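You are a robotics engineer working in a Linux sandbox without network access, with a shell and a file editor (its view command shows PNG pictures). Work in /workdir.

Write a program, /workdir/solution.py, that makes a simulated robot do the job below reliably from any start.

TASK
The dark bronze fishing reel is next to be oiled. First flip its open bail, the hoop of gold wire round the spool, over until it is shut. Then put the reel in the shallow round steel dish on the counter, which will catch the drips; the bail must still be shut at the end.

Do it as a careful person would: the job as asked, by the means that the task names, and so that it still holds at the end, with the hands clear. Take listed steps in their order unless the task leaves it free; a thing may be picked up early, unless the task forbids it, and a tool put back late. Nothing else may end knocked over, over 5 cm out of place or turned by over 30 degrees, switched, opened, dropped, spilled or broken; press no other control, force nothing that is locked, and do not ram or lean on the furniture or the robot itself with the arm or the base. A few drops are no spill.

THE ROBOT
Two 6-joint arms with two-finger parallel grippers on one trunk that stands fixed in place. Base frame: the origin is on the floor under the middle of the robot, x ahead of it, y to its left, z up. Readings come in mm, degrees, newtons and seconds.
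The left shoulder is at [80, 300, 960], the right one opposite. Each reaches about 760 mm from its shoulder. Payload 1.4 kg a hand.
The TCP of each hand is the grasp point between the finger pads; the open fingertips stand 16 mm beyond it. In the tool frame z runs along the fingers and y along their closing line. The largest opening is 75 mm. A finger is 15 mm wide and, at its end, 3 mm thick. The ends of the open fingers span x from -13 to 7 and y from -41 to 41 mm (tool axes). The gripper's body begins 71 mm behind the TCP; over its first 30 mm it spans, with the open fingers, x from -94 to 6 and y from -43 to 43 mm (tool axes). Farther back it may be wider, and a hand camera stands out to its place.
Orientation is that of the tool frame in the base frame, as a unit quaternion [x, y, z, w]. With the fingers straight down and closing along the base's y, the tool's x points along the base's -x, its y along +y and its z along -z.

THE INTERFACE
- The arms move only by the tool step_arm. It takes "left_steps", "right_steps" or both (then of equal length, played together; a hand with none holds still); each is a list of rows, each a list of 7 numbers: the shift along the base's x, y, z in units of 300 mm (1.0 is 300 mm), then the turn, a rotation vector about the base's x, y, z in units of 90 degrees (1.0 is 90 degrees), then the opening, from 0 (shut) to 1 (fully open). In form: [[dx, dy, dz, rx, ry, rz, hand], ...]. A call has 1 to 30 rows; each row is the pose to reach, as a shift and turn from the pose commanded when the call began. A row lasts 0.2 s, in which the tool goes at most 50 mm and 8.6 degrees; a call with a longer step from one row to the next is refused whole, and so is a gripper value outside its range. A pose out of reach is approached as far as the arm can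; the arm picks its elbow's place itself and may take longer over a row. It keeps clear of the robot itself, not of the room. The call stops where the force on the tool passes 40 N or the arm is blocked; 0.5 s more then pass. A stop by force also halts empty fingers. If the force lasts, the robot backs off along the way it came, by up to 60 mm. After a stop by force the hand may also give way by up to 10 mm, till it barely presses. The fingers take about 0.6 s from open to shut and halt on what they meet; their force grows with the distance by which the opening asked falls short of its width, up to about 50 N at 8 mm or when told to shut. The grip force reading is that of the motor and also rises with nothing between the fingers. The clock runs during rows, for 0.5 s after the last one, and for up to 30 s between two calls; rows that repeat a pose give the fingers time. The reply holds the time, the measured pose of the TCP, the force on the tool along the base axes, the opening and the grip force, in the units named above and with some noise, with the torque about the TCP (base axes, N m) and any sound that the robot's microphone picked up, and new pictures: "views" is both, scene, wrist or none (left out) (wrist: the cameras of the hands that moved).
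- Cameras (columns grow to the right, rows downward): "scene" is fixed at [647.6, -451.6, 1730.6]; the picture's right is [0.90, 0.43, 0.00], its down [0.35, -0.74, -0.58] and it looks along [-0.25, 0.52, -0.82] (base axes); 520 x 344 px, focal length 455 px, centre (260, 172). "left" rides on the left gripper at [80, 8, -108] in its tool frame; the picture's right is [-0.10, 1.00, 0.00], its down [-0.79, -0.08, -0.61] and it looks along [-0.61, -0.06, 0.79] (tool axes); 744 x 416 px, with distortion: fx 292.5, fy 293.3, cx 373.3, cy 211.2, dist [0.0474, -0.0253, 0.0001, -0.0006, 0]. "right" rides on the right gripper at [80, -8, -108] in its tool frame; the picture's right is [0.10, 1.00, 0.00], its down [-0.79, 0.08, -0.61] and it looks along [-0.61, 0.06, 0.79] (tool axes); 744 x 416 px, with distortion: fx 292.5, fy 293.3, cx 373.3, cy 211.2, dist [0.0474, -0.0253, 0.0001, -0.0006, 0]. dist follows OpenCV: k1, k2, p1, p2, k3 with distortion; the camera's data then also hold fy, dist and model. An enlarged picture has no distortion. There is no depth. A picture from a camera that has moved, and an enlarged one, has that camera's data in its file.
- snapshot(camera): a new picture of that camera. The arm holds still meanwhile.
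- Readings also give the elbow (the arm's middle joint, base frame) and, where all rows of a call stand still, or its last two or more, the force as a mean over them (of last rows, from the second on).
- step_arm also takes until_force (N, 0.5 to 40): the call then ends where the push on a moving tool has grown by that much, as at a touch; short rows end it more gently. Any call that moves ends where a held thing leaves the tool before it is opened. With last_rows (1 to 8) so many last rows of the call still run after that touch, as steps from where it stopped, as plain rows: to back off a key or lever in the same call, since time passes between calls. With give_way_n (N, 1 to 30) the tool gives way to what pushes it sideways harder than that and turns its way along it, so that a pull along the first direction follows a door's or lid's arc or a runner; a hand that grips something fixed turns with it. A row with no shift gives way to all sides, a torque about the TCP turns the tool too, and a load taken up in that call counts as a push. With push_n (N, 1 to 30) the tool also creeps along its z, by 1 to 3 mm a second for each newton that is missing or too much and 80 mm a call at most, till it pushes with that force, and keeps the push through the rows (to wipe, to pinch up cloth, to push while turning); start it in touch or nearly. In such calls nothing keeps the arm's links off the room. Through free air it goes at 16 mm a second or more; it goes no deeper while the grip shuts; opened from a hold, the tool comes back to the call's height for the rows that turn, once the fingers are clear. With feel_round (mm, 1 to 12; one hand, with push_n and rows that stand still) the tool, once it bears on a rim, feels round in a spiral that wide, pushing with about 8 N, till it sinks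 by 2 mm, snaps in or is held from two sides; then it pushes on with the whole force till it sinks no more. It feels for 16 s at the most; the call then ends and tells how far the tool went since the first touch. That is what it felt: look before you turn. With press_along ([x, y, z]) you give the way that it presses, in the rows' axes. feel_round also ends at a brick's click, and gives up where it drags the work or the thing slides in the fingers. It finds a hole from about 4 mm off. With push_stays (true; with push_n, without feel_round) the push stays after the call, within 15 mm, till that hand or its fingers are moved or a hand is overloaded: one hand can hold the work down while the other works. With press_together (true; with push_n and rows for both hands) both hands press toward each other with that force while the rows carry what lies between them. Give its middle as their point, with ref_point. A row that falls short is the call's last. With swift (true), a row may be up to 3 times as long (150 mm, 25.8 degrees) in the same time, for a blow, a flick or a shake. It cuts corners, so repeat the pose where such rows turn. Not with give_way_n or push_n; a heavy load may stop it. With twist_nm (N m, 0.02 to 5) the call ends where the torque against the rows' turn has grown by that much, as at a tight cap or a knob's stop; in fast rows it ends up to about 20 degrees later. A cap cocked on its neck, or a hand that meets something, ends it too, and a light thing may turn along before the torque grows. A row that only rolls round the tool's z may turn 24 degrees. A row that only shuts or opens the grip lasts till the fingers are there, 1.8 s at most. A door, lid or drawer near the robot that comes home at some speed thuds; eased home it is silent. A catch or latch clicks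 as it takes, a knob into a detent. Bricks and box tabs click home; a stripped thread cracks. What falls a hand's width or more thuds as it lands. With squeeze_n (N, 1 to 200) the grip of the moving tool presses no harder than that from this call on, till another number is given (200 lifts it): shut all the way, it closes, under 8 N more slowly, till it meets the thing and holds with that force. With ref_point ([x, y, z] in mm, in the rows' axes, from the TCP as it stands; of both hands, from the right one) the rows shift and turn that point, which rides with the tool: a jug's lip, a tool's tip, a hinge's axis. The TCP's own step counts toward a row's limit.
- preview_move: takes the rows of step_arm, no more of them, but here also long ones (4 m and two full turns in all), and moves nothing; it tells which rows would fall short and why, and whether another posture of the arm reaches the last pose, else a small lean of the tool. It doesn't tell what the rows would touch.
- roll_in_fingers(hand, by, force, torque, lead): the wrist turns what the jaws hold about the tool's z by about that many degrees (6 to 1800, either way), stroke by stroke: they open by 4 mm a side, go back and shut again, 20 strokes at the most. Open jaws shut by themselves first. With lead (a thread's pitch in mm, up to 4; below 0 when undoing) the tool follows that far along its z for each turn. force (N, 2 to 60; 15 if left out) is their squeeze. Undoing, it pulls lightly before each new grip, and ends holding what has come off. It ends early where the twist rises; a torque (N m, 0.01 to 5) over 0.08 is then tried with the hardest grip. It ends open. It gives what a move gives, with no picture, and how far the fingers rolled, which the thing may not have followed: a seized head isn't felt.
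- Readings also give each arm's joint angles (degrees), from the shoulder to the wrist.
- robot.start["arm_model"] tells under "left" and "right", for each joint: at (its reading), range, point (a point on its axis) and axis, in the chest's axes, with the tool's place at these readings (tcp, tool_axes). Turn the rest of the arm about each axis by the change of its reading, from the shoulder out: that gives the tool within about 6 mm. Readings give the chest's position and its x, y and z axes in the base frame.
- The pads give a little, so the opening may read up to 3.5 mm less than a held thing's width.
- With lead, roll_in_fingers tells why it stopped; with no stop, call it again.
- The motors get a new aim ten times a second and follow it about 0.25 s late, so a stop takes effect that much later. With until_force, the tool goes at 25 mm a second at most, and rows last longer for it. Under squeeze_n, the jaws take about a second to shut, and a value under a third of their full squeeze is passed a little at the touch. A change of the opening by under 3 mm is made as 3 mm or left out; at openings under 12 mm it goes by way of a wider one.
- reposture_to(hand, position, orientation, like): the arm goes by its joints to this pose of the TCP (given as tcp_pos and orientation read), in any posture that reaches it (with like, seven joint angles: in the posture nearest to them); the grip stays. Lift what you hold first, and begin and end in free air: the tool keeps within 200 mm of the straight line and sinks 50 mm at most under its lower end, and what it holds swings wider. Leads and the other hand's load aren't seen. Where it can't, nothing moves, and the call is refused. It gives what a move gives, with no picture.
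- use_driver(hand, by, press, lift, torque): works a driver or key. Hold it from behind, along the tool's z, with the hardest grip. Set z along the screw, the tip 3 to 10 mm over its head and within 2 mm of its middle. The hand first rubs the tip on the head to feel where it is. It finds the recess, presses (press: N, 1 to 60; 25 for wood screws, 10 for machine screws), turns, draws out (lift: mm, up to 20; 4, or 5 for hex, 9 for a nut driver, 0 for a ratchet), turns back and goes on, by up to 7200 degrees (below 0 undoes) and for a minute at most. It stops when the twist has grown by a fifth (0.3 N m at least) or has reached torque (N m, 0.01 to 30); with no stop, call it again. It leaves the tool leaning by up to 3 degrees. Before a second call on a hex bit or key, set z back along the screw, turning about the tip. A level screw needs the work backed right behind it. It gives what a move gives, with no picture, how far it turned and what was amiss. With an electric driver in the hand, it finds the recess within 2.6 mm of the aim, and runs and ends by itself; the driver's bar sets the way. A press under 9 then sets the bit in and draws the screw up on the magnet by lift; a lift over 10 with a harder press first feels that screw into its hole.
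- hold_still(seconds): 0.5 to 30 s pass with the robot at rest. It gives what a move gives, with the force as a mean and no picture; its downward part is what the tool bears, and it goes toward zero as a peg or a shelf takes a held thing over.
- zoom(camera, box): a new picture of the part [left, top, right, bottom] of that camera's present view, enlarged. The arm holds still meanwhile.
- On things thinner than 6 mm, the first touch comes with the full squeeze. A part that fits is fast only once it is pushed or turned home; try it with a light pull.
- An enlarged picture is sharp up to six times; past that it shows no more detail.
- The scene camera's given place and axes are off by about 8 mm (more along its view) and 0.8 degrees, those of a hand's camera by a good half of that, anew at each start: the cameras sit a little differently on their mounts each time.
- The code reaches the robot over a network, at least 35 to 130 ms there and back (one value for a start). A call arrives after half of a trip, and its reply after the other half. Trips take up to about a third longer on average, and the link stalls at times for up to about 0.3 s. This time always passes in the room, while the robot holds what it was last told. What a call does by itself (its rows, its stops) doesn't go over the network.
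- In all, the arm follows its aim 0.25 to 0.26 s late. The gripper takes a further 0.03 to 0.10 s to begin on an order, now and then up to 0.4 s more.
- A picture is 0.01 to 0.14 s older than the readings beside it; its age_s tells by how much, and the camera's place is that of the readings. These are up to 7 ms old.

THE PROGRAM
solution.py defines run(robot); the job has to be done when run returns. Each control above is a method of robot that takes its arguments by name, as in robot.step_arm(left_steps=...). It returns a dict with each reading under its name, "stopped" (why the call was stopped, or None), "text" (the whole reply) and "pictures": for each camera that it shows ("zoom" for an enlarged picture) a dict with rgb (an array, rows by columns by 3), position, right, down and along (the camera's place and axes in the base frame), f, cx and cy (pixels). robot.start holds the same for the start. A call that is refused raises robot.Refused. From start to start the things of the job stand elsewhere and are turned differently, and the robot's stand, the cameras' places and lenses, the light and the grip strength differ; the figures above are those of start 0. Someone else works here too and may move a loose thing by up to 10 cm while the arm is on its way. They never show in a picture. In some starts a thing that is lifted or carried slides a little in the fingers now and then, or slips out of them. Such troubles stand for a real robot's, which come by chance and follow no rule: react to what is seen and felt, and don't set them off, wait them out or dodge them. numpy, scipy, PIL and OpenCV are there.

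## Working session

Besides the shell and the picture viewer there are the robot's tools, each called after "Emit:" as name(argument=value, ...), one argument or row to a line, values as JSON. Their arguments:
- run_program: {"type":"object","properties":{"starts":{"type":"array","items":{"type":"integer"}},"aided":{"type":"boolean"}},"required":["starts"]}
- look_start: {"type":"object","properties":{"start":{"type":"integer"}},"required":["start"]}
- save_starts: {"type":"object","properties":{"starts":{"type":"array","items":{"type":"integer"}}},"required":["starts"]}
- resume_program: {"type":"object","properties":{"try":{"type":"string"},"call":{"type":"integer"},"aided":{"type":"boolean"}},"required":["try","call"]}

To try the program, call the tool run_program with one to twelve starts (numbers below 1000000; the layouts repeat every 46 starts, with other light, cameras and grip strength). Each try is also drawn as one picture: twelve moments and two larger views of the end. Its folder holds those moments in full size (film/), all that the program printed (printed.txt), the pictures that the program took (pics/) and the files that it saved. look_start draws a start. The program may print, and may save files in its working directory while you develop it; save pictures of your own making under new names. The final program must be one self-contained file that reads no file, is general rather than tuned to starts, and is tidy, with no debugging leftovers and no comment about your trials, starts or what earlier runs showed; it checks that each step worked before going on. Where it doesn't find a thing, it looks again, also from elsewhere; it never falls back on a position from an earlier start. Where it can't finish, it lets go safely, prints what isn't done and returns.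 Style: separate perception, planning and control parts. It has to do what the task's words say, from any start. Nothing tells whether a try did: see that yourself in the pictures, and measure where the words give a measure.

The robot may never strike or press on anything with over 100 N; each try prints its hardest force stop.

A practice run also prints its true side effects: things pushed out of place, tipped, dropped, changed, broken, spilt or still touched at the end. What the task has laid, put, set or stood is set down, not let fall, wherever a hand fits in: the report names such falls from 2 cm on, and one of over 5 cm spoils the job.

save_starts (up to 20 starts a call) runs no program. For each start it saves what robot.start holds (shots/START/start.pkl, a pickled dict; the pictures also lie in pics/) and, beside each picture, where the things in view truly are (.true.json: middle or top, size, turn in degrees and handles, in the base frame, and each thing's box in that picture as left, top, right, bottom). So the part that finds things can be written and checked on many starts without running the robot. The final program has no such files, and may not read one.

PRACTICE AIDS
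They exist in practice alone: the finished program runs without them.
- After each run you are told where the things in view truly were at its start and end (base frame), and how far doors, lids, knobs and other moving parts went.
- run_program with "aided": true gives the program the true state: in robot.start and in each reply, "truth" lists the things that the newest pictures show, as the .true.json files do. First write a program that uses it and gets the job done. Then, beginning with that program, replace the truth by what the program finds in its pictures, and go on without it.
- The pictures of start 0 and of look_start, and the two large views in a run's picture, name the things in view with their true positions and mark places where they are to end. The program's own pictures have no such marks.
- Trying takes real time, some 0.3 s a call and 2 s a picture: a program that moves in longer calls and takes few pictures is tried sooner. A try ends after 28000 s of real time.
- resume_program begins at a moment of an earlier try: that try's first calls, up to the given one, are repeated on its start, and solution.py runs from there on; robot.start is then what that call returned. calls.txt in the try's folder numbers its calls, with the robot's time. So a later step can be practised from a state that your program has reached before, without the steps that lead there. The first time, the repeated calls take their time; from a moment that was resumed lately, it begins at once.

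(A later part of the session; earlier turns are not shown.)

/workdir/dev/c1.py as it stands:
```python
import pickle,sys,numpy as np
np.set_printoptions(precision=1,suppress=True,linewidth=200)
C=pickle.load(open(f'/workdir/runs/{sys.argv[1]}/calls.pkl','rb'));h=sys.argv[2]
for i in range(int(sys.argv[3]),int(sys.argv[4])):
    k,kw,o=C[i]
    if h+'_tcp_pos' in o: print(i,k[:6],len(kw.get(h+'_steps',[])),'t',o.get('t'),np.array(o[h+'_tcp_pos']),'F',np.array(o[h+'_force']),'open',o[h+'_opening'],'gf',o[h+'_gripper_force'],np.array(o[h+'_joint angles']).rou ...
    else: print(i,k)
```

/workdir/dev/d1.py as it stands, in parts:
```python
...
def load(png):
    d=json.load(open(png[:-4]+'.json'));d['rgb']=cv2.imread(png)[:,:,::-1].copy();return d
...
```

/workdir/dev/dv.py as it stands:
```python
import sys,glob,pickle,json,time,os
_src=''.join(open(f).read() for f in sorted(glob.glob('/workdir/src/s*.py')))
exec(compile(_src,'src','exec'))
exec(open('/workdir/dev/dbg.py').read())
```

```bash
cd /workdir; cat src/s5_eyes.py; cat dev/p3.py; cat dev/mk.sh; cat dev/k1.py; nproc
```

```text
# ======================================================================================
# Perception: looking
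# ======================================================================================

WINDOWS = list(itertools.product(range(380, 860, 150), range(-450, 451, 150)))
ON_COUNTER = {'reel': (1, 1, 12, 25, 25, 1), 'dish': (.3, .3, .1, 25, 25, .7)}
ANY_WAY_UP = (6, 6, 12, 25, 25, 4)
# The share of a thing's outline that must lie on edges, and the length of it that must show.
GOOD_FIT = {'reel': (.42, 100), 'dish': (.25, 100), **dict.fromkeys(HANDS, (.6, 100))}
GOOD_FIND = {'reel': (.46, 350), 'dish': (.39, 250)}
LEAST_LIKENESS = {'reel': 9, 'dish': 6}


def cube(centres, radii):
    corners = np.array(list(itertools.product((-.8, .8), repeat=3)))
    return centres[:, None] + np.reshape(radii, (-1, 1, 1)) * corners


def likely_steps(covariance):
    """Turns 10 degrees apart that cover a pose's uncertainty, each with the shift that goes with it."""
    variances, axes = np.linalg.eigh(covariance[:3, :3])
    reaches = np.minimum(np.sqrt(variances) / 4, 18)
    grid = np.array(list(itertools.product(*(range(-int(reach), int(reach) + 1) for reach in reaches))))
    turns = 10 * grid[norm(grid / reaches) <= 1] @ axes.T
    return turns @ np.linalg.solve(covariance[:3, :3], covariance[:3])


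class Eyes:
    """Takes pictures, and turns them into knowledge for the belief."""

    def __init__(self, robot, belief):
        self.robot, self.belief = robot, belief
        self.latest = {'scene': Picture('scene', robot.start['pictures']['scene'])}
        self.finger_looks = dict.fromkeys(HANDS, 0)
        self.bail_seen = False

    def snapshot(self, camera):
        self.latest[camera] = Picture(camera, self.robot.snapshot(camera=camera)['pictures'][camera])
        return self.latest[camera]

    def close_up(self, camera, name, margin):
        """A picture of the thing that is as large as the camera can make it, if it is in view."""
        belief = self.belief
        whole = self.latest.get(camera) or self.snapshot(camera)
        if camera in HANDS:
            whole = copy.copy(whole)
            whole.joints = belief.joints[camera]
        cloud = cube(apply(belief.in_camera(whole, name), belief.mesh(name).corners[::7]), margin)
        pixels, inside = whole.project(cloud.reshape(-1, 3))
        if inside.mean() < .2:
            return None
        limit = np.array(whole.rgb.shape[1::-1])
        low, high = np.maximum(pixels.min(0), 0), np.minimum(pixels.max(0), limit)
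        share = max(((high - low) / limit).max(), 1 / 6)
        if share > .8:
            return self.snapshot(camera)
        low = np.clip((low + high - share * limit) / 2, 0, limit * (1 - share))
        reply = self.robot.zoom(camera=camera, box=[int(edge) for edge in (*low, *(low + share * limit))])
        return Picture(camera, reply['pictures']['zoom'])

    def in_the_way(self, picture, name, distance):
        """Clouds of points, in the camera's frame, that may cover a thing that far from it."""
        belief, clouds = self.belief, []
        for hand in HANDS:
            if hand == picture.camera:
                tool = belief.tool(hand, picture.joints)
                clouds.append(apply(tool, list(itertools.product((-96, 10), (-66, 66), (-60, -100)))))
                if name != hand:
                    for _, corners in belief.mesh(hand).tubes:
                        clouds += [apply(tool, cube(piece, 3).reshape(-1, 3)) for piece in (corners[:24], corners[20:])]
            elif picture.camera == 'scene':
                joints = belief.joints[hand] + belief.part((hand, 'joints'))
                centres, radii = arm_balls(hand, joints, round(belief.openings[hand]))
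                clouds += list(cube(centres, radii + 3))
        if name == 'dish' and 'reel' in belief.anchors:
            clouds += [apply(belief.place('reel'), cube(corners, 3).reshape(-1, 3))
                       for part, corners in belief.mesh('reel').tubes if part != 'wire']
        camera = inverse(belief.camera(picture))
        return [cloud for cloud in (apply(camera, cloud) for cloud in clouds) if norm(cloud).min() < distance + 60]

    def fit(self, picture, name):
        """Fit the thing to the picture, near where it is expected."""
        expected, covariance = self.belief.expect(picture, name)
        mesh, hidden = self.belief.mesh(name), self.in_the_way(picture, name, norm(expected[:3, 3]))
        sight = aim(apply(expected, mesh.centre))[:3, :3]
        into_sight = sight.T @ expected[:3, :3]
        *across, depth = np.sqrt(np.diag(into_sight @ covariance[3:, 3:] @ into_sight.T))
        start = expected
        if max(across) > 2.5:
            guesses = [shift(sight[:, 2] * away) @ expected @ to_pose(step)
                       for step in (likely_steps(covariance) if name == 'reel' else np.zeros((1, 6)))
                       for away in ((0, -1.2 * depth, 1.2 * depth) if depth > 5 else (0,))]
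            view = View(picture, apply(expected, mesh.centre), mesh.radius + min(3 * max(across), 130), 2., hidden)
            start = view.search(mesh, guesses)[0][1]
        for scale, spreads in ((1., (3, 3, 2, 2, 1.5, 1.5)), (.5, (2.5, 2, 1.5, 1.2))):
            view = View(picture, apply(start, mesh.centre), mesh.radius, scale, hidden)
            fit = view.refine(mesh, start, spreads, expected, np.linalg.inv(covariance))
            start = fit.pose
        return fit, view

    def fit_with_bail(self, picture):
        """Fit the reel, trying out the bail and rotor as they seem to stand; tells if they were seen."""
        belief = self.belief
        fit, view = self.fit(picture, 'reel')
        for _ in range(3):
            angles = view.read_bail(belief.mesh('reel'), fit.pose, belief.rotor)
            if not angles or angles[0] == belief.bail and abs(angles[1] - belief.rotor) <= 2:
                break
            before, (belief.bail, belief.rotor) = (belief.bail, belief.rotor), angles
            other = self.fit(picture, 'reel')
            if other[0].quality < fit.quality - .02:
                belief.bail, belief.rotor = before
                break
            fit, view = other
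        return fit, bool(angles) and angles[0] == belief.bail and abs(angles[1] - belief.rotor) < 12

    def study(self, picture, name, demands=GOOD_FIT):
        """Learn from the picture if it shows the thing well; tells whether it did."""
        belief, (least_quality, least_seen) = self.belief, demands[name]
        before = belief.bail, belief.rotor
        fit, bail_seen = self.fit_with_bail(picture) if name == 'reel' else (self.fit(picture, name)[0], False)
        if fit.quality < least_quality or fit.seen < least_seen:
            belief.bail, belief.rotor = before
            return False
        self.bail_seen |= bail_seen
        belief.learn(picture, name, fit)
        return True

    def look(self, camera, name, margin=15, demands=GOOD_FIT):
        """Look for the thing where it is believed to be; tells whether it is there."""
        if camera in HANDS and self.finger_looks[camera] < 2 and self.belief.openings[camera] > 65:
            self.finger_looks[camera] += self.study(self.snapshot(camera), camera)
        picture = self.close_up(camera, name, margin)
        return picture is not None and self.study(picture, name, demands)

    def sightings(self, picture, name, attitudes, windows):
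        """The thing's best likeness in each of these attitudes near each of these places, best first."""
        mesh, camera, found = self.belief.mesh(name), self.belief.camera(picture), []
        for x, y in windows:
            near = apply(inverse(camera), cube(np.array([[x, y, attitudes[0][2, 3]]]), 70)[0])
            middle = near.mean(0)
            if not picture.project(near)[1].any() or unit(camera[:3, :3] @ middle)[2] > -.35:
                continue
            view = View(picture, middle, mesh.radius + 82, 2.4, self.in_the_way(picture, name, norm(middle)))
            for attitude in attitudes:
                poses = turn('z', np.arange(0, 360, 15 if name == 'reel' else 360)) @ attitude
                score, X = view.search(mesh, inverse(camera) @ shift([x, y, 0]) @ poses)[0]
                ray, place = (camera @ X)[:3, 3] - camera[:3, 3], camera @ X
                spot = camera[:3, 3] + ray * (attitude[2, 3] - camera[2, 3]) / ray[2]
                turned = poses[np.argmax((poses[:, :3, :3] * place[:3, :3]).sum((1, 2)))]
                if score > LEAST_LIKENESS[name] and abs(spot[:2] - [x, y]).max() < 130:
                    found.append((score, pose(turned[:3, :3], spot)))
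        places = []
        for _, place in sorted(found, key=lambda entry: -entry[0]):
            if all(norm(difference(other, place)) > 35 for other in places):
                places.append(place)
        return places[:3]

    def candidates(self, camera, name):
        """Poses worth a close look: where the thing last was, all over the counter, and toppled."""
        last = self.belief.place(name) if name in self.belief.anchors else None
        if last is not None:
            yield last
        picture = self.snapshot(camera)
        yield from self.sightings(picture, name, [RESTING if name == 'reel' else shift([0, 0, COUNTER])], WINDOWS)
        if name == 'reel' and last is not None:
            yield from self.sightings(picture, name, TOPPLED, [last[:2, 3]])

    def find(self, camera, name):
        """Search all that the camera sees of the counter; tells whether the thing was found."""
        belief, known = self.belief, copy.deepcopy(vars(self.belief))
        for place in self.candidates(camera, name):
            upright = name == 'dish' or angle_between(place[2, :3], RESTING[2, :3]) < 1
            belief.assume(name, place, ON_COUNTER[name] if upright else ANY_WAY_UP)
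            if self.look(camera, name, margin=35, demands=GOOD_FIND):
                return True
            vars(belief).update(copy.deepcopy(known))
        return False

    def plain_strip(self):
        """From where to where (along x) the counter round the dish is plain."""
        picture, middle = self.snapshot('scene'), self.belief.place('dish')[0, 3]
        xs, ys = middle + np.arange(-280, 281, 4.), np.arange(-450, 451, 6.)
        grid = np.stack(np.broadcast_arrays(xs[:, None], ys, COUNTER), -1)
        rgb, seen = picture.sample(apply(inverse(self.belief.camera(picture)), grid), .8)
        tones = np.ma.masked_invalid(np.where(seen[..., None], np.log(rgb + 10), np.nan))
        steps = tones[4:] - tones[:-4]
        edges = xs[2:-2][(abs(np.ma.median(steps, 1).filled(1)).max(1) > .03) | (steps.count(1)[:, 0] < 12)]
        return (min(edges[edges < middle].max(initial=middle - 230), middle - 35),
                max(edges[edges > middle].min(initial=middle + 230), middle + 25))
exec(open('/workdir/dev/p1.py').read().split("if __name__")[0])
def rest_at(T,att,rng,s=1):
    return shift([*(T[:2,3]+rng.normal(0,4*s,2)),0])@turn('z',heading(T[:3,2])-heading(att[:3,2])+rng.normal(0,2.5*s))@att
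def trial(s,seed,mode):
    rng=np.random.default_rng([s,seed]);w=world(s)
    w=w._replace(offsets={h:rng.normal(*ERRORS[h,'joints']) for h in HANDS},reel=rest_at(w.reel,RESTING,rng))
    tag=''
    if 'm' in mode:
        while True:
            d=rng.uniform(-100,100,2)
            if 40<norm(d)<100 and w.reel[0,3]+d[0]>w.strip[0]+40 and w.reel[0,3]+d[0]<w.strip[1]+30 and norm(w.reel[:2,3]+d-w.dish[:2,3])>140: break
        w=w._replace(reel=shift([*d,0])@w.reel)
    if 'r' in mode: w=w._replace(rotor=int(rng.uniform(-180,180)))
    if 't' in mode:
        att=TOPPLED[rng.integers(len(TOPPLED))];p=[np.clip(w.reel[0,3]-50,w.strip[0]+70,w.strip[1]-20),w.reel[1,3],0]
        att=raised(att,-gap_to_counter(apply(att,np.concatenate([c for n,c in reel_mesh(0,w.rotor).tubes if n not in('bail','wire')])),0))
        w=w._replace(reel=shift(p)@turn('z',rng.uniform(0,360))@att,attitudes=[RESTING,att],bail=int(rng.choice([0,118])));tag='roll%d b%d '%(heading(-att[2,:3]),w.bail)
    w=w._replace(farthest=max(w.farthest,apply(w.reel,reel_mesh(118,0).corners)[:,0].max()))
    out=['%d: %d,%d,%d r%d %s'%(s,*w.reel[:2,3],heading(w.reel[:3,2]),w.rotor,tag)];setbacks=0;n=0
    while n<9:
        c,st=Planner(w._replace(leeway=min(4,2*setbacks)),.7*setbacks).next_step()
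        if st is None or not np.isfinite(c):
            out.append('none');setbacks+=1
            if setbacks>2: break
            continue
        n+=1;out.append(describe(w,st).split('->')[0])
        if isinstance(st,Flip): w=w._replace(bail=0);continue
        tool=raised(w.reel@st.grasp.pose,30);held=w._replace(reel=tool@to_pose(rng.normal(0,[2.5,2.5,2.5,2,1,2]))@inverse(st.grasp.pose),leeway=4)
        carry=Planner(held,.7*setbacks).carry_in_hand(st.hand,tool,st.grasp)
        if carry is None: out.append('putdown');setbacks+=1;continue
        if carry.into_dish: return True,n,setbacks,' '.join(out)
        up=angle_between(carry.target[2,:3],RESTING[2,:3])<5
        w=w._replace(reel=rest_at(carry.target,RESTING if up else w.attitudes[1],rng),attitudes=[RESTING] if up else w.attitudes);out[-1]+='>%d,%d,%d'%(*w.reel[:2,3],heading(w.reel[:3,2]))
    return False,n,setbacks,' '.join(out)
if __name__=='__main__':
    from multiprocessing import Pool
    all_strokes(0);all_grasps(0,0);all_grasps(118,0)
    jobs=[(s,k,sys.argv[3] if len(sys.argv)>3 else '') for s in eval(sys.argv[1]) for k in eval(sys.argv[2])]
    with Pool(2) as p: res=p.starmap(trial,jobs,1)
    for r in res:
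        if not r[0] or r[2] or r[1]>3 or len(sys.argv)>4: print('OK ' if r[0] else 'BAD',r[3][:190])
    print(sum(r[0] for r in res),'of',len(res),'steps',np.mean([r[1] for r in res]),'setbacks',sum(r[2] for r in res))
#!/bin/bash
# mk.sh: final build; mk.sh w0 [more]: with the development wrapper
cd /workdir; extra=""; [ $# -gt 0 ] && extra=dev/dbg.py; for n in "$@"; do extra="$extra dev/$n.py"; done
cat src/s[1-8]*.py $extra > solution.py; python3 -m py_compile solution.py
KINDS=['slip','slip','slide','slide','dish','reel']
2
```

```bash
cd /workdir; cat dev/p1.py; cat dev/w0.py; cat dev/w1.py; cat dev/dbg.py; ls dev
```

```text
exec(open('/workdir/dev/dv.py').read())
FRONT=dict(enumerate([469,341,328,336,387,357,350,350,354,346,495,317,357,449,343,390,337,347,433,329,465,344,573,510,316,541,338,556,342,339,519,352,406,338,356,350,433,513,340,373,353,357,476,412,346,548]))
def world(s):
    Q,D=layout(s);Q=shift([*Q[:2,3],0])@turn('z',heading(Q[:3,2]))@RESTING
    return World(Q,118,0,[RESTING],shift(D),(FRONT[s],FRONT[s]+248),apply(Q,reel_mesh(118,0).corners)[:,0].max(),{h:ERRORS[h,'joints'][0] for h in HANDS},0)
def describe(w,st):
    T=w.reel@(st.stroke[0] if isinstance(st,Flip) else st.grasp.pose);d=-T[:3,2]
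    az=(heading(d)-heading(w.reel[:3,2])+180)%360-180;s='%s(%d,%d'%(st.hand[0],az,np.degrees(np.arcsin(d[2])))
    if isinstance(st,Flip): return 'F'+s+')'
    return ('U' if st.grasp.hold.width==11 else 'T' if st.grasp.hold.width<30 else 'S' if apply(st.grasp.pose,[-7,0,2])[2]<30 else 'L')+s+')->'+('dish' if st.carry.into_dish else '%d,%d,%d'%(*st.carry.target[:2,3],heading(st.carry.target[:3,2])))
def play(w):
    out=[];t=time.time()
    for k in range(7):
        c,st=Planner(w,0).next_step()
        if st is None or not np.isfinite(c): out.append('STUCK');break
        out.append('%.1f '%c+describe(w,st))
        if isinstance(st,Flip): w=w._replace(bail=0)
        elif st.carry.into_dish: break
        else:
            w=w._replace(reel=st.carry.target)
            if angle_between(w.reel[2,:3],RESTING[2,:3])<5: w=w._replace(attitudes=[RESTING])
    return ' | '.join(out)+' %ds'%(time.time()-t)
if __name__=='__main__':
  for s in eval(sys.argv[1]):
    w=world(s);print(s,'%d,%d,%d'%(*w.reel[:2,3],heading(w.reel[:3,2])),play(w),flush=True)

# ---------------------------------------------------------------- development wrapper
IMS=[];LOG=[];CALLS=[];NOTES=[]
def note(*a): NOTES.append(' '.join(map(str,a)))
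class Spy:
    def __init__(s,r): s.r=r;s.start=r.start;s.Refused=r.Refused;s.truth=r.start.get('truth');s.n=0;s.t=0;CALLS.append(('start',{},{a:b for a,b in r.start.items() if a!='pictures'}))
    def __getattr__(s,k):
        f=getattr(s.r,k)
        def g(*a,**kw):
            o=f(*a,**kw);s.n+=1;s.t=o.get('t',s.t);CALLS.append((k,kw,{a:b for a,b in o.items() if a!='pictures'}))
            if o.get('pictures'): s.truth=o.get('truth')
            if o.get('stopped'): note('STOP',s.n,o['stopped'])
            for l in o['text'].split('\n'):
                if 'out of reach' in l or 'sound' in l or 'heard' in l: note('  !',s.n,l[:150])
            return o
        return g
_fit=Eyes.fit
def _fit2(self,picture,name):
    b=copy.deepcopy(self.belief);fit,v=_fit(self,picture,name);LOG.append((picture.camera,picture.data,name,b,self.robot.truth))
    IMS.append(overlay(v,self.belief.mesh(name),fit.pose,f'{len(IMS)} {picture.camera} {name} {fit.quality:.2f} {fit.seen:.0f}',240));self.last=fit;return fit,v
Eyes.fit=_fit2
_study=Eyes.study
def _study2(self,picture,name,*a):
    was=self.bail_seen;self.bail_seen=False;before=self.belief.place(name) if name in self.belief.anchors else None
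    ok=_study(self,picture,name,*a);b=self.belief;t=self.robot.truth;e=''
    if name=='reel' and true_reel(t) is not None: e=f'err {difference(true_reel(t),b.place(name))} {true_parts(t).get("ba")} {true_parts(t).get("ro")}'
    if name=='dish' and true_dish(t) is not None: e=f'err {b.place(name)[:3,3]-true_dish(t)}'
    note(f'   #{len(IMS)-1} c{self.robot.n} {picture.camera} {name} {self.last.quality:.2f} {self.last.seen:.0f}','ok' if ok else 'FAIL',(f'bail {b.bail} {b.rotor}' if self.bail_seen else ''),'d',difference(before,b.place(name)) if before is not None else '',e)
    self.bail_seen|=was;return ok
Eyes.study=_study2
def _trace(cls,name,show=lambda *a:''):
    f=getattr(cls,name)
    def g(self,*a,**k):
        note(f'c{self.robot.n} t{self.robot.t:.0f} {name}',show(self,*a))
        try: return f(self,*a,**k)
        except Setback as e:
            if not hasattr(e,'noted'): e.noted=1;note('SETBACK',e)
            raise
    setattr(cls,name,g)
def _dir(T): d=-(RESTING@T)[:3,2];return '(%d,%d)'%(heading(d),np.degrees(np.arcsin(d[2])))
SUMMARY=[]
def _s(x): SUMMARY.append(x);return x
_trace(Job,'survey');_trace(Job,'inspect',lambda s,h,n,q:h+' '+n);_trace(Job,'flip',lambda s,h,st:_s('F'+h[0]+_dir(st[0])))
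_trace(Job,'pick_up',lambda s,h,g:_s(('U' if g.hold.width==11 else 'T' if g.hold.width<30 else 'S' if apply(g.pose,[-7,0,2])[2]<30 else 'L')+h[0]+_dir(g.pose)))
_trace(Job,'deliver');_trace(Job,'set_down',lambda s,h,c:(c.target[:3,3],difference(s.belief.tool(h),c.end)));_trace(Job,'put_down');_trace(Job,'back_out');_trace(Job,'choose_step');_trace(Eyes,'find',lambda s,c,n:c+' '+n)
_run=run
def run(robot):
    r=Spy(robot);t=time.process_time()
    try: _run(r)
    finally:
        print(*SUMMARY,'calls',r.n,'t',round(r.t),'cpu',round(time.process_time()-t),'fails',sum('FAIL' in n for n in NOTES))
        open('notes.txt','w').write('\n'.join(NOTES)+'\n')
        pickle.dump(CALLS,open('calls.pkl','wb'))
        for k in range(0,len(IMS),30): sheet(IMS[k:k+30],6,f'fits{k//30}.png')
        pickle.dump([(a,b,c,d.__dict__,e) for a,b,c,d,e in LOG],open('log.pkl','wb'))

# ---------------------------------------------------------------- trouble injected to test the recovery
import zlib
PLAN={}
_init=Job.__init__
def _init2(self,robot):
    _init(self,robot);p=robot.start['pictures']['scene']['position']
    self.rng=np.random.default_rng(zlib.crc32(repr((p,robot.start['left_tcp_pos'])).encode()))
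    PLAN['kind']=KINDS[self.rng.integers(len(KINDS))];PLAN['n']=0;SUMMARY.append('['+PLAN['kind']+']');JOB.append(self)
JOB=[];Job.__init__=_init2
_follow=Arms.follow
def _follow2(self,hand,way,pace,*a,**k):
    job=JOB[0];kind=PLAN['kind']
    if pace==CARRYING and len(way)>4 and not PLAN['n'] and kind in('slip','slide'):
        PLAN['n']=1;m=int(job.rng.integers(2,len(way)-1));_follow(self,hand,way[:m],pace);note('INJECT',kind)
        g=self.belief.openings[hand]
        try:
            if kind=='slip': self.command(hand,[self.commands[hand]]*8,squeeze_n=1)
            else:
                self.command(hand,[self.commands[hand]]*2,squeeze_n=5 if g>30 else 3)
        finally: self.note(self.robot.step_arm(**{hand+'_steps':[[0,0,0,0,0,0,0]]*3},squeeze_n=200));note('opening',g,self.belief.openings[hand])
        return _follow(self,hand,way[m:],pace)
    return _follow(self,hand,way,pace,*a,**k)
Arms.follow=_follow2
def _displace(job,name):
    a=job.rng.uniform(0,6.28);d=job.rng.uniform(30,100)*np.array([np.cos(a),np.sin(a),0]);PLAN['n']=1;note('INJECT',name,d)
    job.belief.anchors[name]=shift(d)@job.belief.anchors[name]
_pick=Job.pick_up
def _pick2(self,hand,grasp):
    if PLAN['kind']=='dish' and not PLAN['n'] and self.belief.bail==0: _displace(self,'dish')
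    return _pick(self,hand,grasp)
Job.pick_up=_pick2
_check=Job.check_on
def _check2(self,name,*cams):
    if PLAN['kind']=='reel' and not PLAN['n'] and name=='reel' and len(cams)==2 and not self.belief.holder: _displace(self,'reel')
    return _check(self,name,*cams)
Job.check_on=_check2

import pickle,time
np.set_printoptions(precision=1,suppress=True,linewidth=200)
def true_reel(truth):
    T={x['name'].replace('bronze reel','').strip():x for x in truth or []}
    if 'rotor' not in T: return None
    Z=-unit(T['rotor']['axis']);o=np.array(T['rotor']['pivot'])
    if 'crank' in T: Y=-np.array(T['crank']['axis']);X=np.cross(Y,Z)
    elif 'grip' in T: Y=np.array(T['grip']['axis']);X=np.cross(Y,Z)
    elif '' in T:
        X=unit(np.array(T['']['centre'])-o);X=unit(X-Z*(X@Z));X=Rotation.from_rotvec(-Z*np.arctan2(3.5,39.3)).apply(X);Y=np.cross(Z,X)
    else: return None
    U,_,V=np.linalg.svd(np.c_[X,Y,Z]);return pose(U@V,o)
def true_dish(truth):
    D=[x['centre'] for x in truth or [] if 'dish' in x['name']]
    return np.array([D[0][0],D[0][1],D[0][2]-11.]) if D else None
def true_parts(truth): return {x['name'].replace('bronze reel ','')[:2]:x['now'] for x in truth or [] if 'now' in x}
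def layout(s):
    import glob,json
    t=[]
    for f in glob.glob(f'/workdir/shots/{s}/pics/*.true.json'):
        d=json.load(open(f));t+=d if isinstance(d,list) else d['things']
    return true_reel(t),true_dish(t)
def overlay(v,m,X,txt='',size=300):
    X=inverse(v.frame)@X;i,n,L,_=v.outline(m,X);P=apply(X,m.points[i]);D=m.pieces[i]@X[:3,:3].T/4;k=size/v.size
    o=(255*(v.rgb[:,:,::-1]/max(v.rgb.max(),1))**.7).astype(np.uint8);o[~v.valid]//=2;o=np.ascontiguousarray(cv2.resize(o,(size,size),interpolation=cv2.INTER_AREA))
    f=lambda P:np.round(((v.pixels(P)+.5)*k-.5)*16).astype(int)
    for a,b in zip(f(P-D),f(P+D)): cv2.line(o,tuple(a),tuple(b),(0,255,0),1,cv2.LINE_AA,4)
    cv2.putText(o,txt,(3,14),0,.45,(0,0,255),1,cv2.LINE_AA)
    return o
def sheet(ims,nc,name='/workdir/viz/a.png'):
    ims=list(ims)
    while len(ims)%nc: ims.append(ims[0]*0)
    cv2.imwrite(name,np.vstack([np.hstack(ims[i:i+nc]) for i in range(0,len(ims),nc)]))
bundle.py
c1.py
d1.py
d2.py
d3.py
d4.py
d5.py
dbg.py
dv.py
e1.py
e2.py
e3.py
ed.py
err.py
errfit.py
fing.py
fit0.pkl
fit1.pkl
frame.py
g.py
k1.py
l1.py
lay.py
lib.py
mk.sh
model0.py
model1.py
mont.py
p1.py
p2.py
p3.py
rect.py
s6_old.py
servo.py
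servo2.py
sheet.py
sim.py
src_022
t1.py
t10.py
t11.py
t12.py
t13.py
t14.py
t2.py
t3.py
t4.py
t5.py
t6.py
t7.py
t8.py
t9.py
top.py
vis.py
w0.py
w1.py
x0.py
x1.py
x2.py
x3.py
```

```bash
cd /workdir; export OMP_NUM_THREADS=1; time timeout 560 python3 dev/p3.py "range(0,46,2)" "range(1)" r
```

```text
OK  0: 541,25,-29 r-116  Fl(-163,41) Tl(163,18)>561,51,-27 Tl(163,18)>563,49,-28 Tl(163,18)>558,56,-26 Tl(163,18)>569,51,-33 Tl(179,17)>509,97,-76 Sr(-106,32)
BAD 42: 575,205,152 r-98  Fl(61,12) Ll(47,49)>575,99,118 Ll(89,39)>594,97,57 Tr(163,18)>598,102,58 Tr(163,18)>596,101,61 Tr(163,18)>592,103,55 Tr(163,18)>594,103,44 Tr(163,18)>594,100,46 Tr(163,
22 of 23 steps 2.9130434782608696 setbacks 0
real	3m32.038s
user	6m35.731s
sys	0m2.932s
```

```bash
cd /workdir; python3 dev/c1.py 024_start114 right 140 220 | cut -c1-200; grep -h Setback runs/0[12]*/printed.txt | sort | uniq -c | sort -rn | head -20
```

```text
140 step_a 2 t 310.8 [ 614.6   94.2 1047.5] F [-1.2 -3.3  1.1] open 30.4 gf 0.0 [ 45.  54.   0.  72. -42. 144.  92.] []
141 step_a 30 t 318.8 [ 580.5   89.6 1046.9] F [0.8 1.4 1.2] open 30.4 gf 0.0 [ 46.  43.   0.  81. -39. 121. -37.] []
142 step_a 18 t 323.0 [586.8  62.4 962.5] F [-0.1  1.7  0.3] open 30.4 gf 0.0 [ 42.  43.   0.  91. -27. 104. -89.] []
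143 hold_s 0 t 324.1 [586.8  62.3 962.5] F [1.  1.3 1.2] open 30.4 gf 0.0 [ 42.  43.   0.  91. -27. 104. -89.] []
144 zoom
145 step_a 5 t 326.3 [610.7  79.9 955.5] F [-6.1 -5.1  0.2] open 30.4 gf 0.1 [ 42.  50.   0.  80. -23. 104. -89.] []
146 step_a 1 t 327.1 [610.5  80.4 952.7] F [-3.  -3.3  1.6] open 30.4 gf 0.1 [ 42.  50.   0.  80. -23. 104. -89.] []
147 step_a 4 t 328.5 [631.8  90.6 947.3] F [-6.1 -6.2  2.1] open 30.4 gf 0.2 [ 41.  56.   0.  70. -19. 104. -89.] []
148 step_a 1 t 329.3 [632.6  91.8 945.4] F [-5.9 -4.3  0.5] open 30.4 gf 0.0 [ 41.  56.   0.  69. -18. 104. -89.] []
149 step_a 2 t 330.5 [632.5  92.1 943.5] F [-5.7 -4.1  1.1] open 12.8 gf 49.8 [ 41.  56.   0.  69. -18. 104. -89.] []
150 step_a 2 t 331.4 [632.6  92.5 947.2] F [ 5.8  5.  -2.9] open 12.8 gf 50.1 [ 41.  56.   0.  69. -18. 104. -89.] []
151 step_a 4 t 333.3 [626.9  90.2 945.2] F [-1.9 -0.7 -0.1] open 12.8 gf 49.9 [ 41.  55.   0.  69. -12. 103. -88.] []
152 hold_s 0 t 334.4 [626.9  90.2 945.1] F [-1.  -1.1 -0.7] open 12.8 gf 50.1 [ 41.  55.   0.  69. -12. 103. -88.] []
153 snapshot
154 step_a 4 t 337.8 [627.9  88.5 956.2] F [-10.9  -8.4  -4.8] open 12.8 gf 50.1 [ 41.  54.   0.  64.  -3. 102. -88.] []
155 hold_s 0 t 338.9 [627.9  88.5 956.4] F [-6.7 -5.7 -2.8] open 12.8 gf 49.7 [ 41.  54.   0.  64.  -3. 102. -88.] []
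156 hold_s 0 t 339.9 [628.   88.5 956.4] F [-6.9 -5.4 -3. ] open 12.8 gf 49.6 [ 41.  54.   0.  64.  -3. 102. -88.] []
157 zoom
158 step_a 5 t 343.8 [627.5  87.4 954.7] F [ 1.  -0.2 -0.6] open 12.8 gf 50.0 [ 41.  54.   0.  65.  -6. 103. -89.] []
159 step_a 2 t 344.8 [631.3  90.5 949.6] F [-0.5 -0.4 -1.2] open 12.8 gf 50.1 [ 41.  56.   0.  66. -10. 104. -89.] []
160 step_a 1 t 345.5 [631.7  90.2 949.8] F [-0.2 -0.2 -0.7] open 12.8 gf 50.3 [ 41.  56.   0.  66. -10. 104. -89.] []
161 step_a 1 t 346.3 [631.7  90.7 949.8] F [ 1.   0.1 -0.9] open 12.8 gf 50.2 [ 41.  56.   0.  66. -10. 104. -89.] []
162 step_a 1 t 347.1 [632.2  90.4 950.5] F [ 4.5  4.3 -3.8] open 12.8 gf 49.9 [ 41.  56.   0.  66. -10. 104. -89.] []
163 step_a 1 t 347.9 [632.5  90.7 947.3] F [-0.6 -0.2  0.3] open 12.8 gf 50.3 [ 41.  56.   0.  67. -12. 104. -89.] []
164 step_a 10 t 350.5 [633.7  91.9 942.8] F [-7.2 -5.9  3.5] open 12.8 gf 50.4 [ 41.  57.   0.  66. -12. 104. -89.] []
165 step_a 1 t 351.2 [634.2  92.6 942.5] F [-7.6 -5.7  3. ] open 12.8 gf 50.8 [ 41.  57.   0.  65. -12. 104. -89.] []
166 step_a 2 t 352.4 [633.1  92.  933.7] F [-3.4 -2.7  3.8] open 29.9 gf 1.0 [ 41.  58.   0.  65. -11. 104. -89.] []
167 step_a 2 t 353.4 [632.8  92.2 934.5] F [2.9 3.5 1.7] open 29.9 gf 1.3 [ 41.  57.   0.  66. -12. 104. -89.] []
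168 step_a 2 t 354.4 [632.9  92.  934.4] F [3.7 2.9 1.7] open 29.9 gf 0.9 [ 41.  57.   0.  66. -12. 104. -89.] []
169 step_a 2 t 355.4 [632.3  92.5 934.9] F [3.9 3.3 0.9] open 29.9 gf 1.1 [ 41.  57.   0.  66. -12. 104. -89.] []
170 step_a 2 t 356.4 [632.3  92.4 934.7] F [3.9 1.3 1.5] open 29.9 gf 0.8 [ 41.  57.   0.  66. -12. 104. -89.] []
171 step_a 8 t 358.5 [590.2  67.3 933.6] F [6.8 5.6 0.5] open 29.3 gf 0.0 [ 42.  47.   0.  85. -19. 105. -89.] []
172 step_a 30 t 365.2 [ 375.2 -397.  1163.7] F [2.8 0.7 1.7] open 29.9 gf 0.1 [-17. -20.   0.  95.  48.  86. -20.] []
173 step_a 6 t 367.1 [ 268.  -404.6 1178.5] F [ 0.1  2.  -2.8] open 29.9 gf 0.1 [-33. -34.   0.  96.  63.  79.  -9.] []
174 hold_s 0 t 368.1 [ 267.8 -403.8 1177.9] F [-0.2  0.7 -1.2] open 29.9 gf 0.0 [-33. -34.   0.  96.  63.  79.  -9.] []
175 hold_s 0 t 369.2 [ 267.8 -403.8 1177.9] F [-0.1  0.5 -0.9] open 29.9 gf 0.0 [-33. -34.   0.  96.  63.  79.  -9.] []
176 repost 0 t 370.0 [ 267.8 -403.7 1177.9] F [ 0.2 -0.7  0.1] open 29.9 gf 0.1 [-32. -34.   0.  96.  63.  79.  -9.] []
177 step_a 2 t 371.4 [ 267.9 -403.6 1177.9] F [ 0.4  0.3 -0.3] open 74.5 gf 0.2 [-32. -34.   0.  96.  63.  79.  -9.] []
178 zoom
179 zoom
180 zoom
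181 step_a 20 t 380.1 [ 571.9  -26.  1062. ] F [ 0.6 -1.2  3.3] open 74.5 gf 0.0 [ 32.  21.   0. 109. -35. 119.  74.] []
182 hold_s 0 t 381.2 [ 571.9  -26.1 1062. ] F [ 0.4 -1.3  2. ] open 74.5 gf 0.0 [ 32.  21.   0. 109. -35. 119.  74.] []
183 snapshot
184 zoom
185 step_a 2 t 385.0 [ 571.6  -26.3 1060.6] F [-1.  -0.5  0.8] open 29.9 gf 0.1 [ 32.  21.   0. 109. -35. 119.  74.] []
186 step_a 7 t 387.0 [557.7 -51.8 953.7] F [-0.3 -0.2  1.1] open 29.9 gf 0.1 [ 31.  25.   0. 116. -30. 119.  77.] []
187 hold_s 0 t 388.1 [558.3 -52.4 953.7] F [-0.5  0.   1.7] open 29.9 gf 0.0 [ 31.  25.   0. 116. -30. 119.  77.] []
188 zoom
189 step_a 5 t 390.2 [587.3 -54.4 942. ] F [-3.  -1.4  0.9] open 29.9 gf 0.0 [ 29.  31.   0. 110. -30. 117.  76.] []
190 step_a 1 t 391.0 [587.8 -53.  942.8] F [-2.4 -0.9  2.1] open 29.9 gf 0.0 [ 29.  31.   0. 110. -31. 117.  76.] []
191 step_a 4 t 392.4 [611.1 -49.4 937.4] F [-7.5 -3.9  1.4] open 29.9 gf 0.0 [ 28.  36.   0. 104. -30. 116.  76.] []
192 step_a 1 t 393.2 [612.  -52.3 936. ] F [-3.7 -1.2  1.8] open 29.9 gf 0.0 [ 27.  36.   0. 103. -29. 115.  76.] []
193 step_a 2 t 394.4 [611.3 -52.6 933.5] F [-5.5 -2.2  0.2] open 12.8 gf 50.5 [ 27.  36.   0. 103. -28. 115.  76.] []
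194 step_a 2 t 395.3 [616.4 -54.6 943.1] F [ 1.   0.7 -4.4] open 12.5 gf 49.9 [ 27.  36.   0. 103. -30. 116.  75.] []
195 step_a 4 t 396.7 [612.4 -51.3 958.1] F [-0.2 -1.6 -8.2] open 12.2 gf 49.6 [ 27.  33.   0. 101. -24. 116.  75.] []
196 hold_s 0 t 397.8 [612.2 -51.4 958.3] F [ 1.1  0.4 -7.1] open 12.2 gf 50.1 [ 27.  33.   0. 101. -24. 116.  75.] []
197 zoom
198 step_a 30 t 406.1 [ 659.4 -308.6  977.8] F [-9.9  3.2 -4.3] open 12.2 gf 50.2 [-14.  44.   0.  78.  -8.  45.  51.] []
199 step_a 4 t 407.5 [ 666.5 -345.2  977.5] F [-10.1   3.9  -4.2] open 12.2 gf 50.3 [-19.  51.   0.  63.   4.  37.  44.] []
200 hold_s 0 t 408.6 [ 666.6 -345.3  977.7] F [-8.   3.2 -4.4] open 12.2 gf 50.1 [-19.  51.   0.  63.   4.  37.  44.] []
201 hold_s 0 t 409.6 [ 666.6 -345.4  977.7] F [-7.8  3.8 -4. ] open 12.2 gf 50.2 [-19.  51.   0.  63.   4.  37.  44.] []
202 zoom
203 step_a 1 t 412.1 [ 665.5 -344.2  976.1] F [ 0.3  0.4 -2.3] open 12.2 gf 50.5 [-19.  52.   0.  63.   4.  36.  45.] []
204 hold_s 0 t 413.1 [ 665.5 -344.5  975.8] F [-5.9  2.6 -3.4] open 12.2 gf 50.4 [-19.  52.   0.  63.   4.  36.  45.] []
205 hold_s 0 t 414.2 [ 665.6 -344.5  975.8] F [-5.1  2.3 -4. ] open 12.2 gf 50.1 [-19.  52.   0.  63.   4.  36.  45.] []
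206 zoom
207 step_a 1 t 416.6 [ 665.6 -344.5  975.9] F [-3.   0.9 -4. ] open 12.2 gf 49.5 [-19.  52.   0.  63.   4.  36.  45.] []
208 hold_s 0 t 417.7 [ 665.6 -344.5  975.8] F [-3.9  2.2 -4.1] open 12.2 gf 50.0 [-19.  52.   0.  63.   4.  36.  45.] []
209 hold_s 0 t 418.8 [ 665.6 -344.6  975.8] F [-3.9  1.4 -3.4] open 12.2 gf 49.7 [-19.  52.   0.  63.   4.  36.  45.] []
210 zoom
211 step_a 1 t 421.4 [ 665.4 -343.9  975.8] F [-12.4   5.8  -4.4] open 12.2 gf 50.4 [-19.  52.   0.  63.   4.  36.  45.] []
212 hold_s 0 t 422.5 [ 665.1 -343.5  975.8] F [-7.1  2.4 -4.2] open 12.2 gf 50.1 [-19.  52.   0.  63.   4.  36.  45.] []
213 hold_s 0 t 423.6 [ 665.1 -343.5  975.8] F [-6.   1.9 -4.2] open 12.2 gf 49.4 [-19.  52.   0.  63.   4.  36.  45.] []
214 zoom
215 step_a 1 t 427.0 [ 665.3 -344.4  976.3] F [-12.2   6.2  -5. ] open 12.2 gf 50.5 [-19.  52.   0.  63.   4.  36.  45.] []
216 hold_s 0 t 428.1 [ 665.4 -344.2  976.6] F [-7.3  2.5 -4.3] open 12.2 gf 50.1 [-19.  52.   0.  63.   4.  36.  45.] []
217 step_a 7 t 430.1 [ 665.9 -344.2  941.1] F [ 2.6 -0.4 -0.9] open 12.2 gf 49.9 [-19.  54.   0.  68.  -4.  36.  45.] []
218 step_a 4 t 431.5 [ 665.8 -343.   939.6] F [ 3.4 -2.3 -0.4] open 12.2 gf 50.0 [-19.  54.   0.  68.  -4.  36.  46.] []
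219 step_a 1 t 432.2 [ 665.6 -342.5  939.2] F [ 2.3 -1.2 -1. ] open 12.2 gf 50.1 [-19.  54.   0.  68.  -4.  36.  46.] []
     30 Setback: neither hand gets at the reel
     13 Setback: the reel is not to be seen
      6 Setback: no place was found to which the reel can be carried
      3 Setback: the reel has slipped
      2 Setback: the left arm stopped short: stopped in row 2 (left hand): the held thing left the tool; the commanded pose is now the measured one
      1 Setback: the right arm stopped short: stopped in row 4 (right hand): the arm was blocked; the commanded pose is now the measured one
      1 Setback: the reel is not where it was
      1 Setback: the left arm stopped short: stopped in row 4 (left hand): the held thing left the tool; the commanded pose is now the measured one
      1 Setback: the left arm stopped short: stopped in row 3 (left hand): the held thing left the tool; the commanded pose is now the measured one
      1 Setback: the left arm stopped short: stopped in row 2 (left hand): the arm was blocked; the commanded pose is now the measured one
```

```bash
cd /workdir; ls runs/024_start119 runs/024_start119/film; cat runs/024_start119/printed.txt; cat runs/024_start119/notes.txt | tail -22; python3 - <<'E'
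import json
d=json.load(open('shots/0/pics/'+[f for f in __import__('os').listdir('shots/0/pics') if 'scene' in f and 'true' in f][0]))
print(json.dumps(d)[:3500])
E
```

```text
runs/024_start119:
calls.pkl
calls.txt
film
film.png
fits0.png
fits1.png
log.pkl
notes.txt
pics
printed.txt
solution.py

runs/024_start119/film:
00_0s.png
01_13s.png
02_25s.png
03_56s.png
04_76s.png
05_101s.png
06_114s.png
07_157s.png
08_189s.png
09_245s.png
10_278s.png
11_322s.png
Done: the bail is shut and the reel lies in the dish.
[slide] Tl(179,17) Sl(-116,20) Fr(-4,3) Lr(-71,24) calls 157 t 321 cpu 121 fails 3
   #23 c102 right reel 0.67 1134 ok bail 118 12 d [ 0.2 -0.1 -0.1 -0.   0.2 -0.1] err [ 0.2 -0.3 -1.  -1.3 -5.1 -0.5] 118.0 11.1
c111 t251 back_out 
c113 t254 survey 
   #24 c118 scene reel 0.66 1175 ok bail 0 12 d [-0.4  0.2  0.8  0.4 -0.1 -0.4] 
   #25 c119 scene dish 0.57 705 ok  d [ 0. -0.  0. -0. -0.  0.] err [-7.3 -0.4  0.1]
c119 t266 choose_step 
c119 t266 inspect right dish
   #26 c122 right dish 0.52 686 ok  d [-0.  -0.   0.  -0.1 -0.   0. ] err [-7.5 -0.4  0.1]
c122 t275 inspect right reel
   #27 c125 right reel 0.64 998 ok bail 0 12 d [-0.1 -0.3  0.5 -0.4  0.8  0.2] err [ 0.  -0.3  0.  -2.3 -4.5 -0.8] -0.0 7.8
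c125 t279 pick_up Lr(-71,24)
   #28 c128 right reel 0.69 922 ok bail 0 12 d [-0.  -0.1  0.2 -0.5 -0.5 -0.2] err [-0.  -0.4  0.3 -2.7 -5.  -1.1] -0.0 7.8
c134 t292 deliver 
   #29 c136 right reel 0.64 871 ok  d [-0.5  0.9 -0.7  2.5 -1.8 -0.4] err [ 0.2 -0.5  0.4 -1.  -7.8  2. ] -0.0 7.7
   #30 c139 right dish 0.24 124 FAIL  d [0. 0. 0. 0. 0. 0.] err [-9.3 -2.3  0.1]
   #31 c140 scene dish 0.56 453 ok  d [ 0.   0.   0.   0.1  0.1 -0. ] err [-9.2 -2.2  0.1]
   #32 c142 right reel 0.62 869 ok  d [-0.   0.4 -0.   0.2 -0.2 -0.5] err [-0.2 -0.5  1.2 -3.8 -9.4  0.8] -0.0 7.7
c142 t303 set_down (array([ 651.1, -206.2,  961. ]), array([  0.3,  -1.3,   0.3,   0.3,   0.9, -27.3]))
c151 t313 back_out 
c153 t316 survey 
   #33 c156 scene reel 0.65 1130 ok bail 0 12 d [-0.4  0.1 -1.2 -2.   3.8 -1.1] 
   #34 c157 scene dish 0.62 423 ok  d [ 0.   0.   0.  -1.6  2.6  0. ] err [-8.5 -3.5  0.1]
{"time_s": 0.0, "things": [{"name": "bronze reel bail", "centre": [572.0, -12.0, 987.0], "handles": [[611.0, -18.0, 990.0]], "moves": "turns", "axis": [0.59, 0.8, -0.14], "pivot": [568.0, 18.0, 980.0], "now": 118.0, "shut_open": [0.0, 118.0], "box": [297, 191, 346, 224]}, {"name": "bronze reel", "centre": [568.0, 61.0, 949.0], "size": [41.0, 118.0, 125.0], "yaw": 137.0, "tilt": 40, "foot_top_z": [880.0, 1019.0], "box": [290, 181, 354, 207]}, {"name": "parts dish", "centre": [553.0, -107.0, 911.0], "size": [124.0, 121.0, 23.0], "yaw": 4.0, "tilt": 0, "foot_top_z": [900.0, 923.0], "box": [251, 236, 319, 299]}, {"name": "bronze reel rotor", "centre": [553.0, 25.0, 960.0], "moves": "turns", "axis": [-0.57, 0.28, -0.77], "pivot": [551.0, 26.0, 957.0], "now": -1.8, "shut_open": [0.0, 360.0], "box": [293, 187, 336, 214]}, {"name": "bronze reel crank", "centre": [569.0, 8.0, 917.0], "handles": [[609.0, -28.0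, 918.0]], "moves": "turns", "axis": [0.57, -0.53, -0.62], "pivot": [533.0, 41.0, 928.0], "now": -0.3, "shut_open": [0.0, 360.0], "box": [309, 215, 326, 236]}, {"name": "bronze reel spool", "centre": [567.0, 18.0, 980.0], "size": [59.0, 57.0, 49.0], "yaw": 137.0, "tilt": 40, "foot_top_z": [939.0, 1021.0], "box": [299, 186, 337, 217]}, {"name": "bronze reel grip", "centre": [609.0, -29.0, 917.0], "moves": "turns", "axis": [-0.57, 0.53, 0.62], "pivot": [599.0, -19.0, 927.0], "now": 2.0, "shut_open": [0.0, 360.0], "box": [321, 234, 333, 252]}, {"name": "bronze reel drag knob", "centre": [584.0, 10.0, 1002.0], "size": [36.0, 36.0, 16.0], "yaw": 137.0, "tilt": 40, "foot_top_z": [982.0, 1022.0], "box": [315, 191, 333, 211]}]}
```

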